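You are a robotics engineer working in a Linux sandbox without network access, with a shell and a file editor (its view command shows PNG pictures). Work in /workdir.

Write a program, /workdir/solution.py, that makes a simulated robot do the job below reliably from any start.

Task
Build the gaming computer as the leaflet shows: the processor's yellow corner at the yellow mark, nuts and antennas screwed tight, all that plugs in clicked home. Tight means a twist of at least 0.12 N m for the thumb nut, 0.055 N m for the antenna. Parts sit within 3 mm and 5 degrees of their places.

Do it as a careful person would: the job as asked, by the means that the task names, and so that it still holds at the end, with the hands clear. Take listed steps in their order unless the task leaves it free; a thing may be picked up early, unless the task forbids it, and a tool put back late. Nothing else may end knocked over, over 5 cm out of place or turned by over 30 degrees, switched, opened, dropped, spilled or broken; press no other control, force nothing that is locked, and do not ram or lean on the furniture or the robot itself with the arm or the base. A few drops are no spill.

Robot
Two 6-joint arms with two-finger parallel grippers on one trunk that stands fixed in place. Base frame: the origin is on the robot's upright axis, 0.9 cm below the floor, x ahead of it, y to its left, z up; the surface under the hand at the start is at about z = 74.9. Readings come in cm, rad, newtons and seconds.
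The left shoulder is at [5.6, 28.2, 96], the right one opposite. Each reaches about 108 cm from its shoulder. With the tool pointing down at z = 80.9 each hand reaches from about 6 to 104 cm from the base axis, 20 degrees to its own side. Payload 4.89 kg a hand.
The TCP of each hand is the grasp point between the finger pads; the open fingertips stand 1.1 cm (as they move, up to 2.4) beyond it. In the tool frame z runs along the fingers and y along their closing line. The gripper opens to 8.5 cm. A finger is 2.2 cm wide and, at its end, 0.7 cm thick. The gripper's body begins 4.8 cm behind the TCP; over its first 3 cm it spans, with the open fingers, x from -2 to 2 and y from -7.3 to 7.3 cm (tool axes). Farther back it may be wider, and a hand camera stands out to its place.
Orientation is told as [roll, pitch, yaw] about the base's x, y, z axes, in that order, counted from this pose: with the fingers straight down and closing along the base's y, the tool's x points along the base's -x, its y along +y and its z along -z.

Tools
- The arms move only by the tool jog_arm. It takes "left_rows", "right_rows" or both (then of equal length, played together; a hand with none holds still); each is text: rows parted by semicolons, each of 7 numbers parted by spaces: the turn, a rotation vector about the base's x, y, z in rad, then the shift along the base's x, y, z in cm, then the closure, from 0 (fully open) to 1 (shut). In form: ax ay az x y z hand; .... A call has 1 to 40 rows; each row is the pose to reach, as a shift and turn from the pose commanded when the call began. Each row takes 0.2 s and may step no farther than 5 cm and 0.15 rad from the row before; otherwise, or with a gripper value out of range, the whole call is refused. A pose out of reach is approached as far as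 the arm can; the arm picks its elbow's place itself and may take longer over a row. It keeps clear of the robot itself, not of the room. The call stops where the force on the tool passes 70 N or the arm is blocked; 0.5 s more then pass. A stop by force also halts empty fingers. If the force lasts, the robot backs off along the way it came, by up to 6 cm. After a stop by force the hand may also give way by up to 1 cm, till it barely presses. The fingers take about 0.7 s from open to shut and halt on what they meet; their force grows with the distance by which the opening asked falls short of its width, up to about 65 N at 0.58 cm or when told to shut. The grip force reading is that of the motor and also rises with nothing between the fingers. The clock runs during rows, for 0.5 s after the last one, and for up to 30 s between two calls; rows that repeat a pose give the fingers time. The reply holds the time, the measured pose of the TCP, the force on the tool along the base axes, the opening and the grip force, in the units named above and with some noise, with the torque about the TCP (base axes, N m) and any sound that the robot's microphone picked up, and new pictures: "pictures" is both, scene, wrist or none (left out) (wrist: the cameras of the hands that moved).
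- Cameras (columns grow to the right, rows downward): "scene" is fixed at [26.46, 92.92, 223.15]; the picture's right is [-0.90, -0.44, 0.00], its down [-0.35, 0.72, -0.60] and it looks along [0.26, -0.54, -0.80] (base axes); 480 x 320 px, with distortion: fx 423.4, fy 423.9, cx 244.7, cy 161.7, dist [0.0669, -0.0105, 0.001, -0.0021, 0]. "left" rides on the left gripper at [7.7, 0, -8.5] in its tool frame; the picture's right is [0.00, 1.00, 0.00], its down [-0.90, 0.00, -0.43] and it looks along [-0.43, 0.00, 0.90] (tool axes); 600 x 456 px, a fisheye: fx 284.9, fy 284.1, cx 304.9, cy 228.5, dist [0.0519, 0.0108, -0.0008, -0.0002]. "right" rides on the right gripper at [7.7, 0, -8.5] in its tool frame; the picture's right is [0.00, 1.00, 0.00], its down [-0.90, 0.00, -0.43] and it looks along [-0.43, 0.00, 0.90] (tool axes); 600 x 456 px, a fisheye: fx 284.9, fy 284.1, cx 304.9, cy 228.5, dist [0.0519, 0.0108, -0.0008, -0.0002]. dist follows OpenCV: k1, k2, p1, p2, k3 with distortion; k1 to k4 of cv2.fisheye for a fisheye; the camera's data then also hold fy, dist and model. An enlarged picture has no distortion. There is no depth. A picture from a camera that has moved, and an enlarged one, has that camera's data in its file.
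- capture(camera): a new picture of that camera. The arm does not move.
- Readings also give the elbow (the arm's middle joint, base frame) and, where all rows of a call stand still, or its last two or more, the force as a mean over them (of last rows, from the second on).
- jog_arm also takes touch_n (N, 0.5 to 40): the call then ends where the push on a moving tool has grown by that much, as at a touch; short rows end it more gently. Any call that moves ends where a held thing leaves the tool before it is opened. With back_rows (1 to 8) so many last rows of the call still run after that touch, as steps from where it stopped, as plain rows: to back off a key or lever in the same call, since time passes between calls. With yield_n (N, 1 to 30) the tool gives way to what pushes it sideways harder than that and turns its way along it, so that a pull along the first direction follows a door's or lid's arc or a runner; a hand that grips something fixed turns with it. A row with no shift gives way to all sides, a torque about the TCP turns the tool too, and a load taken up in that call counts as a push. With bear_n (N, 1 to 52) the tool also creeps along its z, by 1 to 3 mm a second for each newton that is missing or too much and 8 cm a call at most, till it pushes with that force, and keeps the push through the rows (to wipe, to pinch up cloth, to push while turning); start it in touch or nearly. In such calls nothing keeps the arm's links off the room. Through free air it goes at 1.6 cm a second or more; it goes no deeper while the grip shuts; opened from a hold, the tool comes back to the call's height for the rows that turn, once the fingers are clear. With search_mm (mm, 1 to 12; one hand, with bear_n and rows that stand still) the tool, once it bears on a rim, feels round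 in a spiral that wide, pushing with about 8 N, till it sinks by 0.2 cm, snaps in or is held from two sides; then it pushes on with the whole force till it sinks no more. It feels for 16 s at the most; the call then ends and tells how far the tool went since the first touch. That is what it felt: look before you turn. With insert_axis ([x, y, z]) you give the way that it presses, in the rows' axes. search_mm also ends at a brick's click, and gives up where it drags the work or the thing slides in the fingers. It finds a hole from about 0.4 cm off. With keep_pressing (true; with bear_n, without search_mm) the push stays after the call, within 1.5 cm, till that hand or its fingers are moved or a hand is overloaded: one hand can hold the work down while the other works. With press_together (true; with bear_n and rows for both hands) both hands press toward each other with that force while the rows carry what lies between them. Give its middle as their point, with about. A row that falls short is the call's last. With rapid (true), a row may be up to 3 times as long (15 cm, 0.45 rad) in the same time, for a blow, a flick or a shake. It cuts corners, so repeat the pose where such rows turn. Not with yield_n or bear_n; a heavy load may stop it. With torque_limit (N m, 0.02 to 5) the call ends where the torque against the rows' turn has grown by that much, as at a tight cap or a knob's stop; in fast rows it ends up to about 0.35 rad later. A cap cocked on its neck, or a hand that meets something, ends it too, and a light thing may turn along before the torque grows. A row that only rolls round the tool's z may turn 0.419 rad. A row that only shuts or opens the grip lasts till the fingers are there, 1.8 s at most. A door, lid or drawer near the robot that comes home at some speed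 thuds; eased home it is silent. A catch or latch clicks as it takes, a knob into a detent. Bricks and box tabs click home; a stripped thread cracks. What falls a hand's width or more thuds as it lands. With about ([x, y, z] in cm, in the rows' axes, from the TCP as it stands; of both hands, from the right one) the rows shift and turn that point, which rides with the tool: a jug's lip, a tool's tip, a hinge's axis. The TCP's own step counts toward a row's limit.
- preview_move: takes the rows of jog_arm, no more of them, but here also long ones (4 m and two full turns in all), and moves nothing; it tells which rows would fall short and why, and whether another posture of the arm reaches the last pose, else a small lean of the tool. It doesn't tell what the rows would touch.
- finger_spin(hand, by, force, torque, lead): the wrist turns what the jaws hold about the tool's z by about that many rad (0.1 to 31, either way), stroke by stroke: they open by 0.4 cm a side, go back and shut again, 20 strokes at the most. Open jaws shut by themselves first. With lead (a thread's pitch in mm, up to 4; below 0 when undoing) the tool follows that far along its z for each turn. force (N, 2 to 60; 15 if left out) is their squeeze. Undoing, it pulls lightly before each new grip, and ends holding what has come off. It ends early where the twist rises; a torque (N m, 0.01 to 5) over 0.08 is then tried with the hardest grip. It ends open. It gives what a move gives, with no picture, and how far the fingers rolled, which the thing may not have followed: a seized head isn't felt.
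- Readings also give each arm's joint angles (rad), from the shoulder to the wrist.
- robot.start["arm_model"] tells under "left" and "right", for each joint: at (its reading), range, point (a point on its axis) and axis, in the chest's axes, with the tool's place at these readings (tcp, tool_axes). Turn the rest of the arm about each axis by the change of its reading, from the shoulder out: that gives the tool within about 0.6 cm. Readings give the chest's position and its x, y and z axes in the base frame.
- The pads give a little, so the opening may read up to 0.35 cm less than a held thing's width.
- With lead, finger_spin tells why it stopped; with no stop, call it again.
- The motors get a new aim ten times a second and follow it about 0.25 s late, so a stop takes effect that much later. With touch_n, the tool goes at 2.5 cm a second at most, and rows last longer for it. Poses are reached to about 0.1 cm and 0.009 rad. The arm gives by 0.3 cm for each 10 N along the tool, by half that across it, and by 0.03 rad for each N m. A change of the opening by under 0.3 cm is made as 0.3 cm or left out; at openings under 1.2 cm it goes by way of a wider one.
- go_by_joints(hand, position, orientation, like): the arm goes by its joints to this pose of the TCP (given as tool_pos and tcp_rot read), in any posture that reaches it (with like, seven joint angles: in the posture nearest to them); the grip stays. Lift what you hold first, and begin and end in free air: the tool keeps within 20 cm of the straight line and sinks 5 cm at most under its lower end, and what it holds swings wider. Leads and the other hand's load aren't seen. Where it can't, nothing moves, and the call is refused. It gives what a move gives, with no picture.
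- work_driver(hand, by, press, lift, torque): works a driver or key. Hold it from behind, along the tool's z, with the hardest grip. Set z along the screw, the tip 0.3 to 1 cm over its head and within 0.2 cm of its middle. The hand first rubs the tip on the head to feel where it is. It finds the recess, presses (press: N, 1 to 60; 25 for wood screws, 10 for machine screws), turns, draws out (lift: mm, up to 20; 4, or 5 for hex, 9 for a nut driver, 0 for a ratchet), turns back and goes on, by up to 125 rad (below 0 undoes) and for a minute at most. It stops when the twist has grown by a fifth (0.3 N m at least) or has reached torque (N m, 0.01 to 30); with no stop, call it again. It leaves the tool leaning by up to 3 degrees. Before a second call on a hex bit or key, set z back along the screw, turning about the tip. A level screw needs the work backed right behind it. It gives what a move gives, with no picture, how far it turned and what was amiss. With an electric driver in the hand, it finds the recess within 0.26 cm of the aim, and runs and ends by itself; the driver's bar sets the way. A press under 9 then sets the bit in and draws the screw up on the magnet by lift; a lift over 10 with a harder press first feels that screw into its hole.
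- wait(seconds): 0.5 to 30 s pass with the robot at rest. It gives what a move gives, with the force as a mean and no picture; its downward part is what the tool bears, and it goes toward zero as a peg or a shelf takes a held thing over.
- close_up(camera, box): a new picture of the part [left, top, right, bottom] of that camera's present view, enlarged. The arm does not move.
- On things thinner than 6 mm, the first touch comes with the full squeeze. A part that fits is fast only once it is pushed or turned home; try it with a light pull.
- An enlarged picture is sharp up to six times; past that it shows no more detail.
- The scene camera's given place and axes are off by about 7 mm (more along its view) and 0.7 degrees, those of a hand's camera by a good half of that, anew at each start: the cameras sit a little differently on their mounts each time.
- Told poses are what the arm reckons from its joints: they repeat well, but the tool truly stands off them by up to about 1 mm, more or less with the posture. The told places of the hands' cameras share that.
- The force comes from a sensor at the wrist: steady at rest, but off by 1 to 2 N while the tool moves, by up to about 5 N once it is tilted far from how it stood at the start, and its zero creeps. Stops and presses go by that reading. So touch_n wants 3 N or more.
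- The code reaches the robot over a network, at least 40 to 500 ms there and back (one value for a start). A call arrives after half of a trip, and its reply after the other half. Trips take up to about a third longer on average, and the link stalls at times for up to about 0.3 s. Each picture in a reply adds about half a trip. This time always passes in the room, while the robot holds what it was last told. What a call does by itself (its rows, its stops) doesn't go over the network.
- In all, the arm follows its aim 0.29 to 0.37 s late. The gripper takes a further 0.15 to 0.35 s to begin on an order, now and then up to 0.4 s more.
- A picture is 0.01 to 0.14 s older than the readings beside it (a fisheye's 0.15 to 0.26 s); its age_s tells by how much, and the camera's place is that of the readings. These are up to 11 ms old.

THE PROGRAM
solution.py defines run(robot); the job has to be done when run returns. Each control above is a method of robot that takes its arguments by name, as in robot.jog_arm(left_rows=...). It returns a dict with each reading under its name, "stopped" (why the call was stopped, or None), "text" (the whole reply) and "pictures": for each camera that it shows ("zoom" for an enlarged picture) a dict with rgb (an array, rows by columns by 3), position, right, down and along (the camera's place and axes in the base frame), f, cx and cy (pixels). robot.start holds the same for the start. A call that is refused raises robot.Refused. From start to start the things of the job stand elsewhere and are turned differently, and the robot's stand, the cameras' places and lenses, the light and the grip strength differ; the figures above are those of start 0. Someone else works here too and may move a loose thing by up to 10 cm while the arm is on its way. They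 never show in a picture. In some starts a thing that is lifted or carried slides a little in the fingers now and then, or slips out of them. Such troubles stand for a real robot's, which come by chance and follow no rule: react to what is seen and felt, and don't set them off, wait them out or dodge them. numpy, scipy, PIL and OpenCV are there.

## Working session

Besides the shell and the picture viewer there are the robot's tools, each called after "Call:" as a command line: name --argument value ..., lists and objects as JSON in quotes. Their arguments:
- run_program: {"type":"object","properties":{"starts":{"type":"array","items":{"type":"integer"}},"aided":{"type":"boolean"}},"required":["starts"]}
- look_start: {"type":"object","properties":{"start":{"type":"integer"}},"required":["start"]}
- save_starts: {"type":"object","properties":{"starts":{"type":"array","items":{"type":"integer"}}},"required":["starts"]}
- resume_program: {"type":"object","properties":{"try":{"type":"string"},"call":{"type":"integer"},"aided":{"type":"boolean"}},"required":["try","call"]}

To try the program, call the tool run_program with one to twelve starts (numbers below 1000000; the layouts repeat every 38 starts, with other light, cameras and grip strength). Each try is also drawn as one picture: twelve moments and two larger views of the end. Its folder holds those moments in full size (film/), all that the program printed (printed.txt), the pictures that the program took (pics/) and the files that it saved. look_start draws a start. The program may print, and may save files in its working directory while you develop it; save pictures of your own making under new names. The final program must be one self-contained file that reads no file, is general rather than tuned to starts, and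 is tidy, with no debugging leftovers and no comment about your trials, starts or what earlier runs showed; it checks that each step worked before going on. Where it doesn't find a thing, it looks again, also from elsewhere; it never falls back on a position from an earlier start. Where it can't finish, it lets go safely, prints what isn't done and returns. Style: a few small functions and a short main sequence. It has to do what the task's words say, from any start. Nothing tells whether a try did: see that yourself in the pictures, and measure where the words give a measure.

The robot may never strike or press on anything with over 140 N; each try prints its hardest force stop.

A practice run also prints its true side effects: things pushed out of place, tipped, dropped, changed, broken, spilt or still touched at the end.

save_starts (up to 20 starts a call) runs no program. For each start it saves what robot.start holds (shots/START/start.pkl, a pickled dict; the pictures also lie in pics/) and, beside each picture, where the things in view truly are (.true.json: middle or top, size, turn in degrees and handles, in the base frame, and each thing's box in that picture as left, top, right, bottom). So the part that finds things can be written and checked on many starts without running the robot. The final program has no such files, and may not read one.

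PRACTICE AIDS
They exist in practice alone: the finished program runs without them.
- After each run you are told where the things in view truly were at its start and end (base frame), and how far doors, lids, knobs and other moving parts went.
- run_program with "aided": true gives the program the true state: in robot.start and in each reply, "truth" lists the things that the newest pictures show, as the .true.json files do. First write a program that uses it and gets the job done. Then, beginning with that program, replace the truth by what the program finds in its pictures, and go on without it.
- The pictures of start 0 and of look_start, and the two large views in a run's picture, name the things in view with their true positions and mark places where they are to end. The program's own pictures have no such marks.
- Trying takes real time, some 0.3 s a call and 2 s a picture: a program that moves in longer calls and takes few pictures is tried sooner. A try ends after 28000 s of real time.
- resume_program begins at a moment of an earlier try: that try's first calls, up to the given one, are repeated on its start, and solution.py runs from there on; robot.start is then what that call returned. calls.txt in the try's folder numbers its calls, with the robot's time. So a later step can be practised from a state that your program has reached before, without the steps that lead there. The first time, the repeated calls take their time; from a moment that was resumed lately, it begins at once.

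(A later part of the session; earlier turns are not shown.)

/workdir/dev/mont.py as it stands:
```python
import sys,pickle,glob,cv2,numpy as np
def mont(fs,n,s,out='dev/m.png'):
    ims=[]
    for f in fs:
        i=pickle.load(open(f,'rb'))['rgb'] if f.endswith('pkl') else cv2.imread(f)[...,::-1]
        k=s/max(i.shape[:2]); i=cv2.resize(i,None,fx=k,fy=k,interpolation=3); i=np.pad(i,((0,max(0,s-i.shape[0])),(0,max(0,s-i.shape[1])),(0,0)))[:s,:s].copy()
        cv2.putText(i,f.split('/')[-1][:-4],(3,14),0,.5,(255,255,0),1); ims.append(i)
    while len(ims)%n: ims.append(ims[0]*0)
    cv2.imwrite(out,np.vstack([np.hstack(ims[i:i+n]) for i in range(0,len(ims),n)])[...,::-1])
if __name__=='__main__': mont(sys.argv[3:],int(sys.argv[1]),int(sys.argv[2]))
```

```bash
cd /workdir && cat src/i_moves.py src/j_skills.py src/k_main.py
```

```text
# ---------------------------------------------------------------------------------------------------- planning

@dataclass
class Move:
    """What an arm does next with a part: the grip that it takes, if any, a skill and where that leads."""
    cost: float
    arm: Arm
    grip: Grips
    skill: callable
    goal: tuple


def first_grips(bench, part, arm, grips):
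    """The grips by which an arm can take a part where it is, or the one by which it holds it."""
    if part.holder in bench.arms:
        return replace(arm.grip, cost=np.float64(0))[None] if part.holder is arm else grips[:0]
    turns = part.turns if part.kind.torque else part.turns[:1]
    costs = grip_costs(arm, grips, part.pose @ turns, bench.obstacles(part))
    return cheapest(replace(grips, tool=turns[costs.argmin(0)] @ grips.tool), costs)


def seat_costs(bench, part, arm, grips):
    """What the grips cost at the seat, for each turn in which the part fits; the leaflet's turn is preferred."""
    seats = pose(0.2 * Z) @ bench.frame.pose @ part.seat @ part.turns
    costs = grip_costs(arm, grips, seats, bench.obstacles(part)) + np.where(grips.mounts, 0, np.inf)
    costs[1:] += 0 if part.kind.torque else 3
    return costs


def mountings(bench, part, starts):
    for arm, grips in starts.items():
        costs = seat_costs(bench, part, arm, grips)
        if np.isfinite(costs).any():
            turn, grip = np.unravel_index(costs.argmin(), costs.shape)
            yield Move(costs.min(), arm, grips[grip], mount, (part.turns[turn],))


def free_places(bench, part):
    """Poses in which a part could stand on the table or on the floor of a tray."""
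    points = bench.frame.pose[:3, 3] + RANDOM.uniform(-1, 1, (1500, 3)) * [25, 45, 0]
    points[:, 2] = bench.ground(points, part)
    points = points[(bench.inland(points) > 2) & (points[:, 2] < bench.frame.pose[2, 3] + 0.6)]
    places = pose(points) @ yawed(RANDOM.uniform(-np.pi, np.pi, len(points)))
    x, y, _ = part.size / 2 + 1
    return places[clearance(carry(places, box(-x, x, -y, y, 0.2, 12)[None]), bench.obstacles(part), 0.2) > 0.1][:150]


def relays(bench, part, starts, ends):
    """Setting a part down on its foot where it can be taken anew for mounting."""
    foot = part.shape.solids[part.shape.solids[:, 0, 2].argmin()]
    places = free_places(bench, part)
    if len(places) and 2 * norm(foot[1:3]).min() > 0.12 * part.size[2]:
        obstacles = bench.obstacles(part)
        onward = np.hstack([grip_costs(arm, grips.some(60), places, obstacles) for arm, grips in ends.items()])
        for arm, grips in starts.items():
            grips = grips.some(60)
            costs = grip_costs(arm, grips, places, obstacles) + onward.min(1, initial=np.inf)[:, None] + 3
            if np.isfinite(costs).any():
                place, grip = np.unravel_index(costs.argmin(), costs.shape)
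                yield Move(costs.min(), arm, grips[grip], set_down, (places[place],))


def passing_costs(givers, takers):
    """What it costs to pass a part from each giver's grip to each taker's; infinite where the hands would meet."""
    def swept(grips):
        return np.concatenate([carry(grips.tool @ pose(-back * Z), grips.hands()[:, 4:]) for back in (0, 5)], 1)

    if not len(givers) or not len(takers):
        return np.full((1, len(givers)), np.inf)
    hands = swept(givers)
    room = np.array([clearance(hands, hand, 3) for hand in swept(takers)])
    return np.where(room > 0.7, takers.cost[:, None] + givers.cost + 4 + 0.7 * (3 - room) ** 2, np.inf)


def meeting(bench, part, giver, given, taken):
    """A pose of the part over the table at which both hands can hold it with ease; None if there is none."""
    arms, count = (giver, bench.other(giver)), 8000
    points = RANDOM.uniform([62, -20, 14], [86, 20, 28], (count, 3)) + bench.frame.pose[2, 3] * Z
    places = pose(points, Rotation.random(count, RANDOM).as_rotvec()) @ pose(-part.middle)
    strain = 0.02 * points[:, 2] + 0.2 * np.maximum(7 - bench.inland(points), 0)
    for arm, grip in zip(arms, (given, taken)):
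        strain += (arm.posture(places @ grip.tool)[:, 3:] - [0.6, 0, 0]) ** 2 @ [1, 1.5, 0.08]
        strain[arm.spare(places @ grip.tool) < 5] = np.inf
    places = places[np.argsort(strain)[:min(np.isfinite(strain).sum(), 80)]]
    for place in places:
        a, b = (arm.solids(place @ grip.tool @ pose([0 * Z, -7 * Z]), gripper(grip.width + SLACK))
                for arm, grip in zip(arms, (given, taken)))
        links = np.minimum(clearance(a[:, -4:], b[0], 4), clearance(b[:, -4:], a[0], 4))
        if links.min() >= 4 and clearance(np.concatenate([a, b]), bench.obstacles(part), 3).min() >= 3:
            return place
    return None


def handovers(bench, part, starts, ends):
    """Passing a part to the other hand, which mounts it or passes it back."""
    takers = {arm: grips.some(40) for arm, grips in ends.items()}
    for _ in range(3):
        for arm, grips in starts.items():
            givers, taken = grips.some(60), takers[bench.other(arm)]
            costs = passing_costs(givers, taken)
            for index in np.argsort(costs, axis=None)[:min(np.isfinite(costs).sum(), 4)]:
                taker, giver = np.unravel_index(index, costs.shape)
                place = meeting(bench, part, arm, givers[giver], taken[taker])
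                if place is not None:
                    yield Move(costs[taker, giver], arm, givers[giver], hand_over, (taken[taker], place))
                    break
        between = grips_of(part).some(120)
        takers = {arm: cheapest(between, passing_costs(between, takers[bench.other(arm)].some(12))).some(30)
                  for arm in bench.arms}


def slides(part, place):
    """How a part that rests at a place would slide under pushes at its rim: its poses, and the fingertips' points."""
    middle, points = apply(place, part.middle), corners(carry(place, part.shape.solids))
    outline = points[ConvexHull(points[:, :2]).vertices]
    outline[:, 2] = middle[2] = max(middle[2] + 0.1, points[:, 2].max() - 2)
    spread_squared, shares = dot(outline - middle, outline - middle).max() * 0.9, np.linspace(0, 1, 7)[:, None]
    for start, end in zip(outline, np.roll(outline, -1, 0)):
        inward, length = unit(np.cross(Z, end - start)), norm(end - start)
        contacts = np.linspace(0.8, length - 0.8, int(length / 3) + 2) if length > 2.5 else ()
        for along, slant, distance in itertools.product(contacts, (-0.3, 0, 0.3), (1, 2.2, 3.5)):
            contact, force = start + along * unit(end - start), apply(yawed(slant), inward)
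            rate = np.cross(contact - middle, force)[2] / spread_squared + 1e-6
            motion = about(middle + np.cross(Z, force) / rate, shares * np.r_[0 * Z, rate * distance * Z])
            tips = carry(motion, np.array([[contact - 0.8 * inward]]))[:, 0, 0]
            yield motion @ place, np.vstack([contact - 2.2 * inward, tips])


def reach_left(arms, grips, places):
    """How much reach the best of the grips leaves at each place."""
    tools = (places[:, None] @ grips.tool).reshape(-1, 4, 4)
    return np.max([arm.spare(pose(3 * Z) @ tools).reshape(len(places), -1).max(1) for arm in arms], 0)


def pushing(bench, part, places, tips):
    """The move that pushes a part through these poses; None if there is no room or reach for it."""
    obstacles = bench.obstacles(part)
    room = clearance(carry(places[::3], part.shape.solids), obstacles[1:], 0.4)
    if room[1:].min() < min(room[0], 0.2) - 0.15 or bench.inland(apply(places[-1], part.middle), 30) < 2:
        return None
    for arm in bench.arms:
        grips = pokes()[(arm.spare(pose(tips[0] + 3 * Z) @ pokes().tool) > 0)]
        grips = cheapest(grips, grip_costs(arm, grips, pose(tips[-1:]), obstacles))
        beside = np.concatenate([obstacles, carry(places[0], part.shape.solids)])
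        grips = cheapest(grips, grip_costs(arm, grips, pose(tips[:1]), beside))
        grips = cheapest(grips, grip_costs(arm, grips, pose(tips[4:5]), obstacles))
        if len(grips):
            return Move(0, arm, None, push, (pose(tips) @ grips.tool[grips.cost.argmin()], places[-1]))
    return None


def pushes(bench, part):
    """The first of a few pushes along the table after which a hand can take the part."""
    grips = grips_of(part)[from_above(part.pose @ grips_of(part).tool)]
    steep = grips[(part.pose @ grips.tool)[:, 2, 2] > -0.75].some(150)
    beam = [(part.pose, None)]
    for _ in range(6):
        tries = [(places, tips, first) for place, first in beam for places, tips in slides(part, place)]
        if not tries:
            return
        gains, beam = reach_left(bench.arms, steep, np.array([places[-1] for places, _, _ in tries])), []
        for places, tips, first in (tries[index] for index in np.argsort(-gains)):
            if len(beam) < 10 and all(np.dot(gap(places[-1], other), (1, 7)) > 1.5 for other, _ in beam):
                move = pushing(bench, part, places, tips)
                if move:
                    beam.append((places[-1], first or move))
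        for place, first in beam:
            if any(np.isfinite(grip_costs(arm, grips, place[None], bench.obstacles(part))).any() for arm in bench.arms):
                yield first
                return


def next_move(bench, part):
    """The first move of the cheapest way to bring a part into its seat."""
    grips = grips_of(part)
    mounting = grips[grips.mounts]
    moves = list(mountings(bench, part, {arm: first_grips(bench, part, arm, mounting) for arm in bench.arms}))
    if not any(move.cost < 7 for move in moves):
        starts = {arm: first_grips(bench, part, arm, grips) for arm in bench.arms}
        ends = {arm: cheapest(mounting, seat_costs(bench, part, arm, mounting)) for arm in bench.arms}
        moves += [*relays(bench, part, starts, ends)]
        if not any(move.cost < 9 for move in moves):
            moves += [*handovers(bench, part, starts, ends)]
    if not moves and part.holder not in bench.arms:
        moves = list(pushes(bench, part))
    if not moves:
        raise Trouble("no way to take it to its seat was found")
    return min(moves, key=lambda move: move.cost)


# ------------------------------------------------------------------------------------------------------ skills

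def hover(bench, arm, tool):
    """Goes to where the hand and its load are clear of all that may stand under a pose."""
    bench.park(bench.other(arm))
    low = corners(carry(tool @ arm.hold, arm.load.shape.solids) if arm.load else carry(tool, gripper(arm.opening)))
    bench.travel(arm, arm.above(tool, max(bench.frame.pose[2, 3] + 12 - low[:, 2].min(), 7)))


def approach(bench, arm, part, grip):
    """Looks at a part twice on the way to just above a grip; returns the way from the grip to there."""
    arm.opening = grip.width + SLACK
    hover(bench, arm, part.pose @ grip.tool)
    tilt = 0.002 if part.holder else 0.02
    far = bench.look(arm, corners(part.solids), 2)
    watch(bench, [far], part, [0.2, 0.2, 0.03, tilt, tilt, 0.02])
    tool = part.pose @ grip.tool
    up = unit(Z - tool[:3, 1] * tool[2, 1])
    depth = corners(part.solids)[:, 2].max() - corners(carry(tool, gripper(arm.opening)[:4]))[:, 2].min()
    bench.travel(arm, arm.above(pose(depth * up) @ tool, 2))
    near = bench.look(arm, corners(part.solids))
    watch(bench, [near], part, [0.06, 0.06, 0.04, tilt, tilt, 0.01])
    if part.kind is PROCESSOR:
        check_corner([far, near], part)
    arm.line(pose((depth + 0.4) * up) @ part.pose @ grip.tool)
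    return (depth + 0.4) * up


def enter(arm, part, grip):
    """Goes from just outside a grip into it; where the bite is small, until the fingertips touch."""
    goal, shallow = part.pose @ grip.tool, grip.bite < 0.5
    arm.line(goal @ pose(0.2 * shallow * Z), step=0.1 if shallow else 0.4, touch_n=4)
    if gap(arm.tool, goal)[0] > 0.3:
        raise Trouble("the fingers met something on the way to it")


def close_on(arm, part, grip):
    enter(arm, part, grip)
    arm.jaws(grip.width - 0.25 if grip.bite < 0.5 else 0)
    if not arm.holds(grip):
        arm.jaws(grip.width + SLACK)
        raise Trouble("the jaws did not get it")
    part.holder, arm.load, arm.grip, arm.hold = arm, part, grip, inv(arm.tool) @ part.pose
    arm.hold[1, 3] -= apply(arm.hold, grip.tool[:3, 3])[1]


def pick(bench, arm, part, grip):
    approach(bench, arm, part, grip)
    try:
        close_on(arm, part, grip)
    finally:
        arm.shift(3 * Z, step=0.6)


def set_down(bench, arm, part, place):
    hover(bench, arm, place @ inv(arm.hold))
    watch_load(bench, arm, bench.look(arm, corners(part.solids), 2), 0.1)
    bench.travel(arm, pose(Z) @ place @ inv(arm.hold))
    arm.shift(-1.3 * Z, step=0.1, touch_n=4)
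    if (part.pose - place)[2, 3] > 0.35:
        arm.shift(2 * Z)
        raise Trouble("something lies where it was to be set down")
    arm.let_go(None)
    arm.shift(3 * Z, step=0.8)


def hand_over(bench, giver, part, grip, place):
    taker = bench.other(giver)
    taker.opening = grip.width + SLACK
    bench.park(taker)
    bench.travel(giver, place @ inv(giver.hold))
    watch_load(bench, giver, bench.look(giver, corners(part.solids), 2), 0.15)
    bench.travel(taker, part.pose @ grip.tool @ pose(-7 * Z))
    watch(bench, [bench.look(taker, corners(part.solids))], part, [0.15, 0.15, 0.15, 0.01, 0.01, 0.01])
    outside = part.pose @ grip.tool @ pose(-6 * Z)
    taker.line(outside)
    try:
        close_on(taker, part, grip)
    except Trouble:
        taker.line(outside)
        raise
    giver.let_go(taker)
    giver.line(giver.aim @ pose(-7 * Z), step=1)


def push(bench, arm, part, tools, place):
    arm.opening = 0
    hover(bench, arm, tools[0])
    before = part.pose
    watch(bench, [bench.look(arm, corners(part.solids), 2)], part, [0.2, 0.2, 0, 0, 0, 0.02])
    tools = part.pose @ inv(before) @ tools
    bench.travel(arm, pose(3 * Z) @ tools[0])
    blocked = arm.line(tools[0], step=0.4, touch_n=4) or arm.jog(tools[1:], touch_n=7)
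    part.pose, part.holder, part.lost = part.pose if blocked else place, None, True
    arm.shift(0.6 * unit((tools[-2] - tools[-1])[:3, 3]))
    arm.line(arm.above(arm.aim, 4))


def line_up(bench, arm, part, turn):
    """Brings the held part just over the mouth of its seat."""
    def over(height):
        return pose((part.kind.mouth + height) * Z) @ bench.frame.pose @ part.seat @ turn @ inv(arm.hold)

    hover(bench, arm, over(0))
    watch_frame(bench, arm, 0.25)
    watch_load(bench, arm, bench.look(arm, corners(part.solids), 2.5), 0.1)
    bench.travel(arm, arm.above(over(0), 1.5))
    view = bench.look(arm, corners(part.solids), 2.5)
    watch_frame(bench, arm, 0.06, view)
    watch_load(bench, arm, view, 0.06)
    arm.line(over(0.8), rest=2)
    arm.aim = arm.tool
    arm.line(over(0.4))


def push_in(bench, arm, part):
    """Pushes the held part into its seat, and home if the grip bears that; tells whether it went in."""
    clicks, firm = arm.clicks, 25 if part.kind.clicks else 14
    for force, options in ((8, {}), (firm, {}), (firm, {"search_mm": 3})):
        arm.press(force, **options)
        if arm.clicks > clicks or bench.offset(part)[1] < part.kind.rests:
            break
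    else:
        return False
    for harder in (25, 38, 52):
        if part.kind.clicks and arm.clicks == clicks and force < harder < 1.3 * arm.squeeze:
            if bench.offset(part)[1] > -0.15:
                arm.press(harder)
    return True


def mount(bench, arm, part, turn):
    """Puts the held part into its seat."""
    line_up(bench, arm, part, turn)
    clicks, kind = arm.clicks, part.kind
    went_in = push_in(bench, arm, part)
    arm.ease_off()
    if not went_in:
        arm.shift(2.5 * Z, step=0.6)
        half_turn = np.r_[0, 0, 0, kind.mistaken] * np.pi
        bench.move(part, part.pose @ about(part.middle, half_turn * part.strayed))
        raise Trouble("it does not go into its seat")
    arm.let_go(bench.frame)
    part.pose, part.fast = bench.frame.pose @ part.seat @ turn, kind.clicks and arm.clicks > clicks
    inspect(bench, arm, part)


def inspect(bench, arm, part):
    """Lifts the hand off a part and sees whether that is in its seat."""
    depth = corners(part.solids)[:, 2].max() - corners(arm.body[:4])[:, 2].min()
    arm.shift((max(depth, 0) + 0.6) * Z, step=0.8)
    arm.line(arm.above(arm.aim, 1.5))
    view = bench.look(arm, corners(part.solids), 3)
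    watch_frame(bench, arm, 0.2, view)
    seat = part.pose
    watch(bench, [view], part, [0.08, 0.08, 0.2, 0.025, 0.025, 0.015])
    if not bench.seated(part):
        raise Trouble("it does not sit right")
    part.pose = seat
    if not part.kind.clicks and not part.kind.torque:
        part.fast = True


def press_home(bench, part):
    """Presses on a part in its seat with the shut fingertips; unless it clicks, it is left to be mounted anew."""
    def top():
        return bench.frame.pose @ part.seat @ pose(part.size[2] * Z)

    costs = {arm: grip_costs(arm, pokes(), top()[None], bench.obstacles(part))[0] for arm in bench.arms}
    arm = min(costs, key=lambda each: costs[each].min())
    if np.isinf(costs[arm].min()):
        raise Trouble("no finger reaches its top")
    tool, clicks, arm.opening = pokes().tool[costs[arm].argmin()], arm.clicks, 0
    hover(bench, arm, top() @ tool)
    watch_frame(bench, arm, 0.2)
    bench.travel(arm, pose(Z) @ top() @ tool)
    for force in (20, 36, 52, 52):
        if arm.clicks == clicks:
            arm.press(force)
    arm.ease_off()
    part.fast = arm.clicks > clicks
    inspect(bench, arm, part)
    if not part.fast:
        part.holder = None


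def widest_sweep(bench, part):
    """The arm, the first grip and the angle of the best clockwise stroke about a part on its stud."""
    grips, options = grips_of(part)[grips_of(part).mounts], []
    for arm in bench.arms:
        costs = worst = grip_costs(arm, grips, part.pose @ part.turns, bench.obstacles(part))
        for steps in range(1, 14):
            worst = np.maximum(worst, np.roll(costs, steps, 0))
            turn, grip = np.unravel_index(worst.argmin(), worst.shape)
            first = replace(grips[grip], tool=part.turns[turn] @ grips.tool[grip])
            options.append((worst.min() + 25 / steps, arm, first, steps * 2 * np.pi / len(part.turns)))
    cost, *sweep = min(options, key=lambda option: option[0])
    if np.isinf(cost):
        raise Trouble("no hand has the room to turn it")
    return sweep


def stroke(arm, part, grip, tools, squeeze):
    """Turns a part through one stroke and goes back with open jaws; returns the twist with which it held."""
    limit, axis = 1.6 * part.kind.torque + 0.07, part.pose[:3, 3]
    arm.jaws(grip.width - squeeze)
    if not arm.holds(grip):
        raise Trouble("the jaws did not get it")
    stopped = arm.jog(pose(-0.08 * Z) @ np.array([*tools[1:], tools[-1], tools[-1]]), torque_limit=limit)
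    held, reached = arm.twist(axis), gap(tools, arm.tool)[1].argmin()
    arm.jaws(grip.width + SLACK)
    held -= arm.twist(axis)
    arm.jog([*tools[reached::-1], tools[0]])
    return limit if "torque" in str(stopped) else held


def screw_tight(bench, part):
    """Turns a part on its stud until it holds against two strokes in a row."""
    part.pose = pose(0.15 * Z) @ bench.frame.pose @ part.seat
    arm, grip, sweep = widest_sweep(bench, part)
    arm.opening, squeeze, twists, enough = grip.width + SLACK, 0.33, [0], 1.3 * part.kind.torque + 0.03
    hover(bench, arm, part.pose @ grip.tool)
    watch_frame(bench, arm, 0.25)
    bench.travel(arm, pose((grip.bite + 0.8) * Z) @ part.pose @ grip.tool)
    tools = part.pose @ yawed(np.linspace(0, -sweep, int(sweep / 0.12) + 2)) @ grip.tool
    try:
        enter(arm, part, grip)
        while min(twists[-2:]) < enough:
            if len(twists) * sweep > 90:
                raise Trouble("it does not get tight")
            twists.append(stroke(arm, part, grip, tools, squeeze))
            slips = twists[-1] < enough and (max(twists) > 0.05 or len(twists) * sweep > 60)
            squeeze += 0.08 * slips
        part.fast = True
    finally:
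        arm.opening = grip.width + SLACK
        inspect(bench, arm, part)


# --------------------------------------------------------------------------------------------------------- job

def advance(bench, part):
    """Takes a part one move nearer to being fast in its seat."""
    if bench.frame.lost:
        refind(bench, bench.frame)
    elif part.lost:
        locate(bench, part)
    elif part.holder is bench.frame and part.kind.torque:
        screw_tight(bench, part)
    elif part.holder is bench.frame and part.kind.clicks:
        press_home(bench, part)
    else:
        move = next_move(bench, part)
        if move.grip is not None and part.holder is not move.arm:
            pick(bench, move.arm, part, move.grip)
        move.skill(bench, move.arm, part, *move.goal)


def install(bench, part):
    patience = 50
    while not part.fast:
        if patience < 0:
            raise Trouble(f"the {part.name} could not be mounted")
        try:
            advance(bench, part)
            patience -= 1
        except (Trouble, bench.robot.Refused) as trouble:
            print(f"Trying the {part.name} again: {trouble}")
            part.lost = part.holder not in bench.arms
            patience -= getattr(trouble, "cost", 4)


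def clear_hands(bench):
    for arm in bench.arms:
        try:
            if arm.load:
                arm.shift(-30 * Z, step=0.5, touch_n=4)
                arm.let_go(None)
                arm.shift(4 * Z)
            bench.park(arm)
        except (Trouble, bench.robot.Refused) as trouble:
            print(f"Clearing the {arm.side} hand: {trouble}")


def run(robot):
    bench = Bench(robot)
    try:
        look_around(bench)
        for part in bench.parts:
            install(bench, part)
        print("The computer is built.")
    except (Trouble, robot.Refused) as trouble:
        mounted = [part.name for part in bench.parts if part.fast]
        print(f"Stopped: {trouble}. Not done:", ", ".join(step[0] for step in STEPS if step[0] not in mounted))
    clear_hands(bench)
```

```bash
cd /workdir && cat dev/x_dbg.py dev/build.py dev/brief.py dev/seg.py dev/ed.py; ls dev; ls runs | tail -30; df -h /workdir | tail -1
```

```text
import pickle,re,time,types,traceback
np.set_printoptions(precision=2,suppress=True,linewidth=220)
CAP=2900; N=[0]; TRUTH=[]; CASES=[]
def log(*a):
    s=re.sub(r'\s+',' ',' '.join(map(str,a))).replace('[ ','[').replace(' ]',']')
    with open('log.txt','a') as f: print(re.sub(r'(?<![\d.])0\.(?=\d)','.',s),file=f)
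def true_off(thing,place):
    c=apply(place,thing.middle); L=[t for t in TRUTH if thing.name.split()[-1] in t['name'] and 'centre' in t]
    if not L: return ''
    t=min(L,key=lambda t:norm(c-t['centre'])); return 'TRUE %s tilt %s'%((t['centre']-c).round(2),t.get('tilt'))
def overlay(bench,views,thing,place,tag):
  for i,v in enumerate(views):
    im=np.ascontiguousarray(v.rgb[...,::-1]); P=inv(v.pose)@place; blockers=np.concatenate([o.solids for o in bench.things if o is not thing])
    try:
        px,tn,*_=edge_rows(v,thing.shape,np.concatenate([blockers,v.blockers]),P,[P])
        for p,t in zip(px,tn): cv2.line(im,tuple(np.rint((p-2*t)*16).astype(int).tolist()),tuple(np.rint((p+2*t)*16).astype(int).tolist()),(255,0,255),1,8,4)
    except Exception as e: pass
    cv2.imwrite('%s%04d%s_%s.jpg'%(tag,N[0],'abc'[i]*(len(views)>1),thing.name.split()[-1]),im)
def wrap(f):
    old=globals()[f.__name__[1:]]; globals()[f.__name__[1:]]=functools.wraps(old)(lambda *a,**k:f(old,*a,**k))
SC=[]
@wrap
def _placed(old,*a,**k):
    r=old(*a,**k); SC.append('%.2f'%r[1]); return r
@wrap
def _judged(old,*a,**k):
    r=old(*a,**k); SC[-1]+='/%.2f'%r[0]; return r
@wrap
def _watch(old,bench,views,thing,sigma,axes=None,*a,**k):
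    T=thing.pose; SC.clear()
    with open('cases.pkl','ab') as f: pickle.dump(dict(n=N[0],views=[(v.n,v.pose,v.focal,v.middle,v.blockers.astype('f4')) for v in views],name=thing.name,poses=[t.pose for t in bench.things],k=bench.frame.scale,sigma=sigma,axes=axes,truth=[t for t in TRUTH if thing.name.split()[-1] in t['name']]),f)
    try: old(bench,views,thing,sigma,axes,*a,**k)
    finally:
        log('watch',thing.name,*SC,thing.centre-apply(T,thing.middle),np.degrees(rotvec(thing.pose@inv(T))).round(1),true_off(thing,thing.pose))
        if thing.lost or thing is not bench.frame: overlay(bench,views[-1:],thing,thing.pose,'w')
@wrap
def _sharpen(old,bench,views,part,guess):
    SC.clear(); r=old(bench,views,part,guess); log('sharpen',*SC,apply(r[1],part.middle),'up',r[1][2,:3],true_off(part,r[1])); overlay(bench,views,part,r[1],'s'); return r
@wrap
def _adjust(old,b,*a):
    SC.clear(); old(b,*a); log('adjust',*SC,'k %.4f'%b.frame.scale,true_off(b.frame,b.frame.pose))
@wrap
def _next_move(old,b,p):
    m=old(b,p); log('plan',m.arm.side,m.skill.__name__,'%.1f'%m.cost,'' if m.grip is None else 'z %s w %.2f'%(m.grip.tool[:3,2],m.grip.width)); return m
@wrap
def _stroke(old,arm,part,grip,tools,squeeze):
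    r=old(arm,part,grip,tools,squeeze); log('stroke %.3f'%r,'sq %.2f'%squeeze,len(tools)); return r
_seated=Bench.seated
def seated(b,p): log('offset',np.array(b.offset(p)),p.fast); return _seated(b,p)
Bench.seated=seated
_jog=Arm.jog
def jog(a,tools,**k):
    r=_jog(a,tools,**k); e=(a.tool-tools[-1])[:3,3]
    with open('miss.txt','a') as f: print(N[0],a.side,int(bool(k)),int(bool(r)),*e.round(3),*rotvec(a.tool@inv(tools[-1])).round(4),file=f)
    if norm(e)>.13 and not r and 'bear_n' not in k: log('miss',e)
    return r
Arm.jog=jog
@wrap
def _advance(old,b,p):
    if not any(a.load for a in b.arms): snap(b)
    try: old(b,p)
    except (Trouble,b.robot.Refused) as e: log('TROUBLE',N[0],p.name,e); raise
@wrap
def _install(old,b,p):
    if not p.fast: log('=====',p.name,N[0]); old(b,p)
_look=Bench.look
def look(b,*a,**k):
    v=_look(b,*a,**k); v.n=N[0]; return v
Bench.look=look
_press=Arm.press
def press(a,*x,**k):
    _press(a,*x,**k)
    if a.load: log('height',np.array(B[0].offset(a.load)))
Arm.press=press
class Spy:
    def __init__(s,r): s.r=r; s.start=r.start; s.Refused=r.Refused
    def __getattr__(s,n):
        def f(**k):
            r=getattr(s.r,n)(**k); N[0]+=1
            if r.get('clock',0)>CAP: raise RuntimeError('clock cap')
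            if 'truth' in r: TRUTH[:]=r['truth'] if isinstance(r['truth'],list) else r['truth']['things']
            if n not in('close_up','preview_move'):
                sd=k.get('hand') or ('left' if 'left_rows' in k else 'right')
                ex={a[-11:]:b for a,b in r.items() if not re.match('left|right|chest|clock|text|pictures|truth|stopped',a)}
                st=(r['stopped'] or '').replace('the force on the tool changed by as much as was asked','touch').split('; the commanded')[0].replace('stopped in ','')
                log(N[0],'%.0fs'%r['clock'],sd[0],k.get(sd+'_rows','').count(';')+1,*['%s=%s'%x for x in k.items() if 'rows' not in x[0] and x[0] not in('hand','insert_axis')],np.array(r[sd+'_tool_pos']),'F',np.array(r[sd+'_force']),'Mz',r[sd+'_wrist_torque'][2],'w',r[sd+'_gripper_width'],r[sd+'_finger_force'],st[:250],ex or '',*[l for l in r['text'].split('\n') if not re.match('left|right|chest|clock|stopped|heard|the (left|right) tool went',l)])
            return r
        return f
def snap(b):
    sp=b.robot; st=dict(start={k:v for k,v in sp.start.items() if k not in('truth','text','arm_model')},n=N[0],k=b.frame.scale,lens=[a.lens for a in b.arms],op=[a.opening for a in b.arms],aim=[a.aim for a in b.arms],poses=[t.pose for t in b.things],lk=b.things[1].scale,
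       parts=[(p.fast,p.lost,p.strayed,b.things.index(p.holder) if p.holder in b.things else None) for p in b.parts])
    st['start']['pictures']={k:{a:(c.shape if a=='rgb' else c) for a,c in v.items()} for k,v in st['start']['pictures'].items()}
    with open('snaps.pkl','ab') as f: pickle.dump(st,f)
    log('snap',N[0])
B=[]
@wrap
def _look_around(old,b):
    B.append(b)
    if 'STATE' not in globals(): return old(b)
    st=STATE; k=st['k']; P=st['poses']
    b.things=[Thing('frame',FRAME,k,P[0]),Thing('leaflet',LEAFLET,st['lk'],P[1]),Thing('left tray',LEFT_TRAY,k,P[2]),Thing('right tray',RIGHT_TRAY,k,P[3])]; b.frame=b.things[0]; b.trays=b.things[2:]
    b.parts=[Part(n,kd,b.things[2+(sd=='right')],a,c) for n,kd,sd,a,c in STEPS]; b.things+=b.parts
    for p,T,(d,l,sy,h) in zip(b.parts,P[4:],st['parts']): p.pose,p.fast,p.lost,p.strayed,p.holder=T,d,l,sy,None if h is None else b.things[h]
    for a,l,o,m in zip(b.arms,st['lens'],st['op'],st['aim']): a.lens,a.opening,a.aim,a.tool,a.width=l,o,m,m,o
@wrap
def _run(old,robot):
    sp=Spy(robot)
    if 'BLOB' in globals():
        import base64; st=globals()['STATE']=pickle.loads(base64.b64decode(BLOB)); sp.start=st['start']; N[0]=st['n']
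        for v in sp.start['pictures'].values(): v['rgb']=np.zeros(v['rgb'],np.uint8)
    try: old(sp)
    except Exception: log('CRASH',traceback.format_exc()); print(traceback.format_exc()[-700:])
import sys,glob
extra=sys.argv[1:]
src=''.join(open(f).read() for f in sorted(glob.glob('/workdir/src/*.py')))
open('/workdir/dev/lib.py','w').write(src)
open('/workdir/solution.py','w').write(src.rstrip()+'\n'+''.join('\n\n'+open(f).read() for f in extra))
import sys,re
# one line per part: plans, presses, offsets, troubles
for run in sys.argv[1:]:
    print('##',run); out=''; t=''
    for l in open(run+'/log.txt'):
        l=l.strip()
        if l.startswith('====='): print(out); w=l.split(); out=w[-2][:5]+' '+w[-1]+':'
        elif l.startswith('plan'): w=l.split(); z=re.search(r'z \[(.*?)\]',l); out+=' %s-%s'%(w[1][0].upper(),w[2][:5])+(z.group(1).split()[2] if z else '')
        elif l.startswith('height'): out+=' h'+l.split()[2]
        elif l.startswith('offset'): out+=' o'+l[7:l.index(']')+1]
        elif l.startswith('stroke'): out+=' %d'%(100*float(l.split()[1]))
        elif re.match('TROUBLE|CRASH|CRACK',l): out+=' **'+(l[8:90] if l[0]=='T' else l[-300:])+';'
        elif re.match(r'\d+ \d+s',l):
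            t=l.split()[1]; m=re.search(r'bear_n=(\d+)',l)
            if m: out+=' p'+m.group(1)+'s'*('search' in l)
            m=re.search(r"heard': '(\w+)",l)
            if m: out+=' '+m.group(1).upper()
    print(out,t)
import sys,re
run,a,b=sys.argv[1],int(sys.argv[2]),int(sys.argv[3]); n=0
for l in open('runs/'+run+'/log.txt'):
    m=re.match(r'(\d+) \d+s',l)
    if m: n=int(m.group(1))
    if a<=n<=b: print(re.sub(r' Mz \S+| tilt 0| \d+s(?= [lr] )','',l.rstrip())[:230])
def sub(f,a,b):
    s=open(f).read(); assert a in s,(f,a); open(f,'w').write(s.replace(a,b))
M0.pk
a1.py
a2.py
ba.py
ba2.py
blob.py
brief.py
build.py
cal.py
cal2.py
cal3.py
card.py
card2.py
cards.pk
cases.py
col.py
d1.py
d2.py
d3.py
dims.py
ds.py
ed.py
ev.py
ev.sh
ev2.py
ev3.py
ev4.py
fitlib.py
fr.png
frame1.pk
frameT.pk
he0.pk
he006.pk
he007.pk
layout.py
leaf.png
lib.py
lib0.py
loc.py
lt.png
m.png
m1.py
m2.py
m3.py
m4.py
m5.py
m6.py
mA.png
mB.png
mC.png
mont.py
ov.py
pads.py
pads2.py
poses0.pk
rt.png
seg.py
sim.py
slots.pk
stitch.py
t.py
tab.py
tab2.py
vt.py
x_cal.py
x_crack.py
x_dbg.py
x_drag.py
x_mech.py
x_survey.py
015_start2
015_start38
015_start5
015_start9
016_start0
016_start1
016_start18
016_start19
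016_start3
016_start5
017_start0
017_start5
018_start0
018_start1
018_start18
018_start19
018_start3
018_start5
019_start0
019_start13
019_start14
019_start17
019_start18
019_start2
019_start21
019_start22
019_start23
019_start24
019_start5
019_start9
/dev/vda        252G  5.2G   76G   7% /
```

```bash
cd /workdir && cat dev/cases.py dev/ov.py dev/loc.py dev/blob.py dev/sim.py
```

```text
import sys,os,glob,json,pickle,types
sys.path.insert(0,'/workdir/dev')
from lib import *
from blob import items
np.set_printoptions(precision=3,suppress=True,linewidth=200)
ARM=types.SimpleNamespace(lens=np.eye(4))
@functools.lru_cache(None)
def files(run):
    ns=[int(l.split()[0]) for l in open(run+'/calls.txt') if 'close_up' in l]; fs=sorted(glob.glob(run+'/pics/*zoom.png'),key=lambda f:int(f.split('/')[-1].split('_')[0]))
    return dict(zip(ns[::-1],fs[::-1])) if 'resum' in run else dict(zip(ns,fs))
def view_of(run,v):
    n,P,f,m,bl=v; fs=[files(run)[n]]
    V=View(dict(rgb=np.ascontiguousarray(cv2.imread(fs[0])[...,::-1]),f=f,cx=m[0],cy=m[1],right=P[:3,0],down=P[:3,1],along=P[:3,2],position=P[:3,3]),ARM,bl.astype(float)); V.n=n; return V
def bench_at(c):
    b=Bench.__new__(Bench); k=c['k']; P=c['poses']; b.arms=[]
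    b.things=[Thing('frame',FRAME,k,P[0]),Thing('leaflet',LEAFLET,1,P[1]),Thing('left tray',LEFT_TRAY,k,P[2]),Thing('right tray',RIGHT_TRAY,k,P[3])]; b.frame=b.things[0]; b.trays=b.things[2:]
    b.parts=[Part(n,kd,b.things[2+(sd=='right')],a,s) for n,kd,sd,a,s in STEPS]; b.things+=b.parts
    for p,T in zip(b.parts,P[4:]):
        p.pose=T
        if b.offset(p)[0]<.5 and b.offset(p)[1]<.7: p.holder=b.frame; p.fast=True
    return b
def cases(run,name=''):
    return [c for c in items(run+'/cases.pkl') if name in c['name']]

@functools.lru_cache(None)
def lens_of(run): return next(items(run+'/snaps.pkl'))['lens']
@functools.lru_cache(None)
def sides(run):
    S={}
    for l in open(run+'/log.txt'):
        w=l.split()
        if w[0].isdigit() and w[1].endswith('s'): S[int(w[0])]=w[2]
    return S
def view_at(run,n):
    j=json.load(open(files(run)[n][:-3]+'json')); S=sides(run); sd=S[max(k for k in S if k<n)]
    return view_of(run,(n,camera_pose(j)@lens_of(run)[sd=='r'],j['f'],(j['cx'],j['cy']),carry(camera_pose(j)@inv(from_axes(Y,[-.9,0,-.43],[-.43,0,.9],[7.7,0,-8.5])),gripper(8.5))))
# overlay of the prior pose and a refit for recorded watch cases: RUN:N ...
from cases import *
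from mont import mont
fs=[]
for a in sys.argv[3:]:
    run,n,*nm=a.split(':'); run='runs/'+run
    c=[c for c in cases(run,nm[0] if nm else '') if c['n']==int(n) and (nm or c['name']!='frame')][0]; b=bench_at(c); p=[t for t in b.things if t.name==c['name']][0]
    v=view_of(run,c['views'][-1]); s,P=judged(b,[v],p,p.pose,c['sigma'],c['axes']); im=np.ascontiguousarray(v.rgb[...,::-1]); L=inv(v.pose)@P
    px,tn,*_=edge_rows(v,p.shape,np.concatenate([b.obstacles(p)[1:],v.blockers]),L,[L])
    for q,t in zip(px,tn): cv2.line(im,tuple(np.rint((q-2*t)*16).astype(int).tolist()),tuple(np.rint((q+2*t)*16).astype(int).tolist()),(255,0,255),1,8,4)
    f='/tmp/%s_%s_%.2f.png'%(run[-2:],n,s); cv2.imwrite(f,im); fs.append(f); print(a,v.focal,v.size,'%.2f'%s)
mont(fs,int(sys.argv[1]),int(sys.argv[2]))
# replays recorded sharpen calls (from the log) 
from cases import *
import lib,re
np.set_printoptions(precision=2)
SC=[]; _j=lib.judged
def j(*a,**k): r=_j(*a,**k); SC.append('%.2f'%r[0]); return r
lib.judged=j
def sharpens(run):
    n=0; name=None; S=list(items(run+'/snaps.pkl'))
    for l in open(run+'/log.txt'):
        m=re.match(r'(\d+) \d+s',l)
        if m: n=int(m.group(1))
        if l.startswith('====='): name=' '.join(l.split()[1:-1])
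        if l.startswith('sharpen'):
            ns=[k for k in files(run) if k<=n+1][-2:]; st=[s for s in S if s['n']<=n][-1]; b=bench_at(st); v=[np.array(x.split(),float) for x in re.findall(r'\[(.*?)\]',l)]
            yield n,b,[p for p in b.parts if p.name==name][0],ns,v[0]+v[2] if len(v)>2 else v[0]
if __name__=='__main__':
  for run in sys.argv[3:]:
    for n,b,p,ns,true in [x for x in sharpens(run) if sys.argv[1] in x[2].name][:int(sys.argv[2])]:
        V=[view_at(run,k) for k in ns]; SC.clear()
        for v in V: v.blockers=np.concatenate([v.blockers]+[o.solids for o in b.parts if o.kind is p.kind and o is not p])
        v=V[0]; d=v.pose[:3,:3]@np.r_[(300-v.middle)/v.focal,1]; mid=v.pose[:3,3]+d*(b.frame.pose[2,3]+2-v.pose[2,3])/d[2]
        s,P=sharpen(b,V,p,spot(b,V,p,mid,13)); print(run[-2:],n,p.name[-6:],*SC,'up',P[2,:3],'yaw %.0f'%np.degrees(np.arctan2(P[1,0],P[0,0])),'err %.2f'%norm(apply(P,p.middle)-true),'off %.0f'%norm(mid-true),flush=True)
import sys,pickle,base64
def items(p):
    with open(p,'rb') as f:
        while True:
            try: yield pickle.load(f)
            except EOFError: return
if __name__=='__main__':
    st=[s for s in items(sys.argv[1]+'/snaps.pkl') if s['n']==int(sys.argv[2])][0]
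    open('/workdir/dev/x_blob.py','w').write('BLOB=%r\n'%base64.b64encode(pickle.dumps(st)))
# planner dry run on true layouts
from layout import *
import time
C=pickle.load(open('dev/cards.pk','rb'))
def bench_of(s):
    k,frame,trays,parts,arms=layout(s); b=Bench.__new__(Bench); b.arms,b.frame,b.trays,b.parts=arms,frame,[*trays.values()],parts
    b.things=[frame,*b.trays,*parts]
    if s in C: parts[11].pose=C[s]['card']; b.things.append(Thing('l',LEAFLET,1.01,C[s]['leaflet']))
    return b
def dry(b,p):
    out=''
    for _ in range(12):
        try: m=next_move(b,p)
        except Trouble: return out+'**FAIL'
        a=m.arm; out+=a.side[0].upper()
        for x in b.arms: x.grip=None
        if m.skill is mount: return out+'%d%s'%(round(np.degrees(np.arccos(min(1,-m.grip.tool[2,2])))),'r'*bool(not p.kind.torque and m.goal[0][0,0]<.9))
        if m.skill is set_down: p.pose,p.holder=m.goal[0],None; out+='d%.0f'%m.cost
        if m.skill is push: out+='p%.0f/%.0f'%(np.degrees(rotvec(m.goal[1]@inv(p.pose))[2]),norm(m.goal[0][-1,:3,3]-m.goal[0][1,:3,3])); p.pose,p.holder=m.goal[1],None
        if m.skill is hand_over: p.holder=b.other(a); p.holder.grip,p.pose=m.goal; out+='h%.0f'%m.cost
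    return out+'**LOOP'
if __name__=='__main__':
  only=os.environ.get('ONLY')
  for s in map(int,sys.argv[1:]):
    b=bench_of(s); out=[]
    for i,p in enumerate(b.parts):
        if not only or i==int(only):
            t0=time.time(); o=dry(b,p); p.pose=b.frame.pose@p.seat
            if p.kind.torque:
                try: a,g,sw=widest_sweep(b,p); o+='/%s%d:%d'%(a.side[0],round(np.degrees(np.arccos(min(1,-g.tool[2,2])))),round(np.degrees(sw)))
                except Trouble: o+='**NOTURN'
            if time.time()-t0>8: o+='(%.0fs)'%(time.time()-t0)
            out.append(p.name.split()[-1][:2]+':'+o)
        p.pose,p.holder=b.frame.pose@p.seat,b.frame
    print(s,*out,flush=True)
```

```bash
cd /workdir && grep -n "fell short\|TROUBLE" runs/019_start24/log.txt | cut -c1-200 | head -20; python dev/brief.py runs/019_start24 | tail -3 | cut -c1-900
```

```text
59:TROUBLE 58 cooler it has slid in the fingers
91:TROUBLE 82 first thumb nut it slipped out of the fingers
164:TROUBLE 169 first thumb nut the first thumb nut is not where it was
186:TROUBLE 192 first thumb nut no way to take it to its seat was found
206:TROUBLE 213 first thumb nut no way to take it to its seat was found
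234:TROUBLE 245 first thumb nut no way to take it to its seat was found
272:TROUBLE 289 first thumb nut no way to take it to its seat was found
286:TROUBLE 301 first thumb nut no way to take it to its seat was found
605:TROUBLE 567 first fan the first fan is not where it was
799:TROUBLE 705 second memory stick it has slid in the fingers
805:TROUBLE 708 second memory stick the second memory stick is not where it was
808:TROUBLE 709 second memory stick the right arm was stopped on its way: stopped in row 27 (right hand): the arm was blocked (hand on something outside); the commanded pose is now the measured one
811:TROUBLE 710 second memory stick the right arm was stopped on its way: it fell short
814:TROUBLE 711 second memory stick the right arm was stopped on its way: it fell short
817:TROUBLE 712 second memory stick the right arm was stopped on its way: it fell short
820:TROUBLE 713 second memory stick the right arm was stopped on its way: it fell short
823:TROUBLE 714 second memory stick the right arm was stopped on its way: it fell short
826:TROUBLE 715 second memory stick the right arm was stopped on its way: it fell short
829:TROUBLE 716 second memory stick the right arm was stopped on its way: it fell short
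832:TROUBLE 717 second memory stick the right arm was stopped on its way: stopped in row 16 (right hand): the force on the tool passed its limit at 79 N (the readings are from after the stop); the com
sink 630: L-set_d-1. R-mount-1. p8 h.08 p25 SNAP h-.03 p1 h-.03 o[.01 .02 .01]
stick 669: R-mount-.99 p8 h.17 p25 SNAP h.07 p1 h.08 o[.03 -0. 0.]
stick 693: R-mount-1. **705 second memory stick it has slid in the fingers; R-hand_-.72 **708 second memory stick the second memory stick is not where it was; R-hand_-.72 **709 second memory stick the right arm was stopped on its way: stopped in row 27 (r; R-hand_-.72 **710 second memory stick the right arm was stopped on its way: it fell short; R-hand_-.72 **711 second memory stick the right arm was stopped on its way: it fell short; R-hand_-.72 **712 second memory stick the right arm was stopped on its way: it fell short; R-hand_-.72 **713 second memory stick the right arm was stopped on its way: it fell short; R-hand_-.72 **714 second memory stick the right arm was stopped on its way: it fell short; R-hand_-.72 **715 second memory stick the right arm was stopped on its way: it fell short; R-hand_-.72 **716 second memory stick the right arm was stopped on its way: it fell short; R-hand
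```

```bash
cd /workdir && python dev/seg.py 019_start24 703 719 | grep -v "^TROUBLE\|^plan"; sed -n '707,709p' runs/019_start24/calls.txt | cut -c1-300; ls runs/019_start24 runs/019_start24/film
```

```text
706 r 26 [80.8 3.08 96.13] F [.3 -.7 -.8] w .72 79.6
miss [-.05 -.08 -.13]
watch second memory stick .13/.26 .12/.25 [0. 0. 0.] [-0. -0. 0.] TRUE [3.62 -1.47 -.8] tilt 13
watch second memory stick .10/.08 .25/.31 [0. 0. 0.] [0. 0. 0.] TRUE [-1.14 .32 .68] tilt 13
709 r 34 [62.29 -19.99 97.19] F [2.1 -10. -8.2] w .72 80.4 row 27 (right hand): the arm was blocked (hand on something outside) {' up to 38 N': '', 'tops so far': 1} the right wrist leant on something, up to 38 N stops so far: 1
710 r 31 [67.73 -6.74 101.14] F [-.4 -2.8 -2.] w .72 79.2 {', up to 6 N': '', 'tops so far': 1} the right wrist leant on something, up to 6 N stops so far: 1
711 r 26 [67.51 -7.31 100.16] F [.4 -2.7 -2.] w .72 79.8 {'tops so far': 1} stops so far: 1
712 r 25 [67.02 -8.62 98.47] F [.4 -3. -2.] w .72 80.2 {'tops so far': 1} stops so far: 1
713 r 26 [66.71 -9.05 97.76] F [0. -3.3 -1.9] w .72 80.2 {'tops so far': 1} stops so far: 1
714 r 8 [66.74 -9. 97.75] F [.3 -3.2 -2.] w .72 79.8 {'tops so far': 1} stops so far: 1
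715 r 34 [65.68 -9.9 96.11] F [0. -3.4 -1.9] w .72 79.6 {'tops so far': 1} stops so far: 1
716 r 20 [65.26 -10.7 95.35] F [.2 -3.4 -2.4] w .72 79.6 {'tops so far': 1} stops so far: 1
717 r 40 [53.36 -15.26 112.03] F [.8 -4.3 -2.6] w .72 80.5 row 16 (right hand): the force on the tool passed its limit at 79 N (the readings are from after the stop) {' up to 72 N': '', ' arm so far': '71 N', 'tops so far': '2, th
718 r 26 [54.2 -13.93 109.06] F [.1 -4.3 -3.1] w .72 79.6 row 4 (right hand): the force on the tool passed its limit at 81 N (the readings are from after the stop) {' up to 76 N': '', ' arm so far': '76 N', 'tops so far': '3, the 
719 r 14 [55.59 -12.72 106.76] F [1.1 -4.4 -3.8] w .72 79.2 row 3 (right hand): the force on the tool passed its limit at 85 N (the readings are from after the stop) {' up to 72 N': '', ' arm so far': '76 N', 'tops so far': '4, th
707 2687.8 s close_up
708 2688.6 s close_up
709 2697.9 s jog_arm
runs/019_start24:
calls.txt
cases.pkl
film
film.png
log.txt
miss.txt
pics
printed.txt
s0087a_nut.jpg
s0087b_nut.jpg
s0091a_nut.jpg
s0091b_nut.jpg
s0095a_nut.jpg
s0095b_nut.jpg
s0099a_nut.jpg
s0099b_nut.jpg
s0103a_nut.jpg
s0103b_nut.jpg
s0107a_nut.jpg
s0107b_nut.jpg
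s0112a_nut.jpg
s0112b_nut.jpg
s0117a_nut.jpg
s0117b_nut.jpg
s0122a_nut.jpg
s0122b_nut.jpg
s0127a_nut.jpg
s0127b_nut.jpg
s0132a_nut.jpg
s0132b_nut.jpg
s0136a_nut.jpg
s0136b_nut.jpg
s0141a_nut.jpg
s0141b_nut.jpg
s0145a_nut.jpg
s0145b_nut.jpg
s0150a_nut.jpg
s0150b_nut.jpg
s0155a_nut.jpg
s0155b_nut.jpg
s0159a_nut.jpg
s0159b_nut.jpg
s0163a_nut.jpg
s0163b_nut.jpg
s0167a_nut.jpg
s0167b_nut.jpg
s0174a_nut.jpg
s0174b_nut.jpg
s0178a_nut.jpg
s0178b_nut.jpg
s0182a_nut.jpg
s0182b_nut.jpg
s0187a_nut.jpg
s0187b_nut.jpg
s0192a_nut.jpg
s0192b_nut.jpg
s0196a_nut.jpg
s0196b_nut.jpg
s0200a_nut.jpg
s0200b_nut.jpg
s0204a_nut.jpg
s0204b_nut.jpg
s0208a_nut.jpg
s0208b_nut.jpg
s0213a_nut.jpg
s0213b_nut.jpg
s0217a_nut.jpg
s0217b_nut.jpg
s0221a_nut.jpg
s0221b_nut.jpg
s0225a_nut.jpg
s0225b_nut.jpg
s0229a_nut.jpg
s0229b_nut.jpg
s0233a_nut.jpg
s0233b_nut.jpg
s0237a_nut.jpg
s0237b_nut.jpg
s0241a_nut.jpg
s0241b_nut.jpg
s0245a_nut.jpg
s0245b_nut.jpg
s0250a_nut.jpg
s0250b_nut.jpg
s0255a_nut.jpg
s0255b_nut.jpg
s0259a_nut.jpg
s0259b_nut.jpg
s0264a_nut.jpg
s0264b_nut.jpg
s0268a_nut.jpg
s0268b_nut.jpg
s0272a_nut.jpg
s0272b_nut.jpg
s0277a_nut.jpg
s0277b_nut.jpg
s0281a_nut.jpg
s0281b_nut.jpg
s0285a_nut.jpg
s0285b_nut.jpg
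s0289a_nut.jpg
s0289b_nut.jpg
s0293a_nut.jpg
s0293b_nut.jpg
s0297a_nut.jpg
s0297b_nut.jpg
s0301a_nut.jpg
s0301b_nut.jpg
s0306a_nut.jpg
s0306b_nut.jpg
s0311a_nut.jpg
s0311b_nut.jpg
s0315a_nut.jpg
s0315b_nut.jpg
s0319a_nut.jpg
s0319b_nut.jpg
s0323a_nut.jpg
s0323b_nut.jpg
s0327a_nut.jpg
s0327b_nut.jpg
s0331a_nut.jpg
s0331b_nut.jpg
s0335a_nut.jpg
s0335b_nut.jpg
s0339a_nut.jpg
s0339b_nut.jpg
s0343a_nut.jpg
s0343b_nut.jpg
s0347a_nut.jpg
s0347b_nut.jpg
s0351a_nut.jpg
s0351b_nut.jpg
s0356a_nut.jpg
s0356b_nut.jpg
s0360a_nut.jpg
s0360b_nut.jpg
s0364a_nut.jpg
s0364b_nut.jpg
s0574a_fan.jpg
s0574b_fan.jpg
s0578a_fan.jpg
s0578b_fan.jpg
snaps.pkl
solution.py
w0026_processor.jpg
w0028_processor.jpg
w0035_processor.jpg
w0038_processor.jpg
w0047_processor.jpg
w0049_cooler.jpg
w0051_cooler.jpg
w0058_cooler.jpg
w0061_cooler.jpg
w0064_cooler.jpg
w0073_cooler.jpg
w0075_nut.jpg
w0077_nut.jpg
w0169_nut.jpg
w0367_nut.jpg
w0369_nut.jpg
w0376_nut.jpg
w0379_nut.jpg
w0388_nut.jpg
w0456_nut.jpg
w0459_nut.jpg
w0461_nut.jpg
w0468_nut.jpg
w0471_nut.jpg
w0480_nut.jpg
w0545_nut.jpg
w0547_nut.jpg
w0549_nut.jpg
w0565_fan.jpg
w0567_fan.jpg
w0580_fan.jpg
w0582_fan.jpg
w0589_fan.jpg
w0592_fan.jpg
w0604_fan.jpg
w0606_fan.jpg
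w0608_fan.jpg
w0615_fan.jpg
w0618_fan.jpg
w0630_fan.jpg
w0632_sink.jpg
w0634_sink.jpg
w0640_sink.jpg
w0647_sink.jpg
w0649_sink.jpg
w0656_sink.jpg
w0659_sink.jpg
w0669_sink.jpg
w0671_stick.jpg
w0673_stick.jpg
w0680_stick.jpg
w0683_stick.jpg
w0693_stick.jpg
w0695_stick.jpg
w0697_stick.jpg
w0704_stick.jpg
w0705_stick.jpg
w0707_stick.jpg
w0708_stick.jpg

runs/019_start24/film:
00_0s.png
01_61s.png
02_114s.png
03_209s.png
04_425s.png
05_599s.png
06_950s.png
07_1276s.png
08_1597s.png
09_1982s.png
10_2322s.png
11_2761s.png
```

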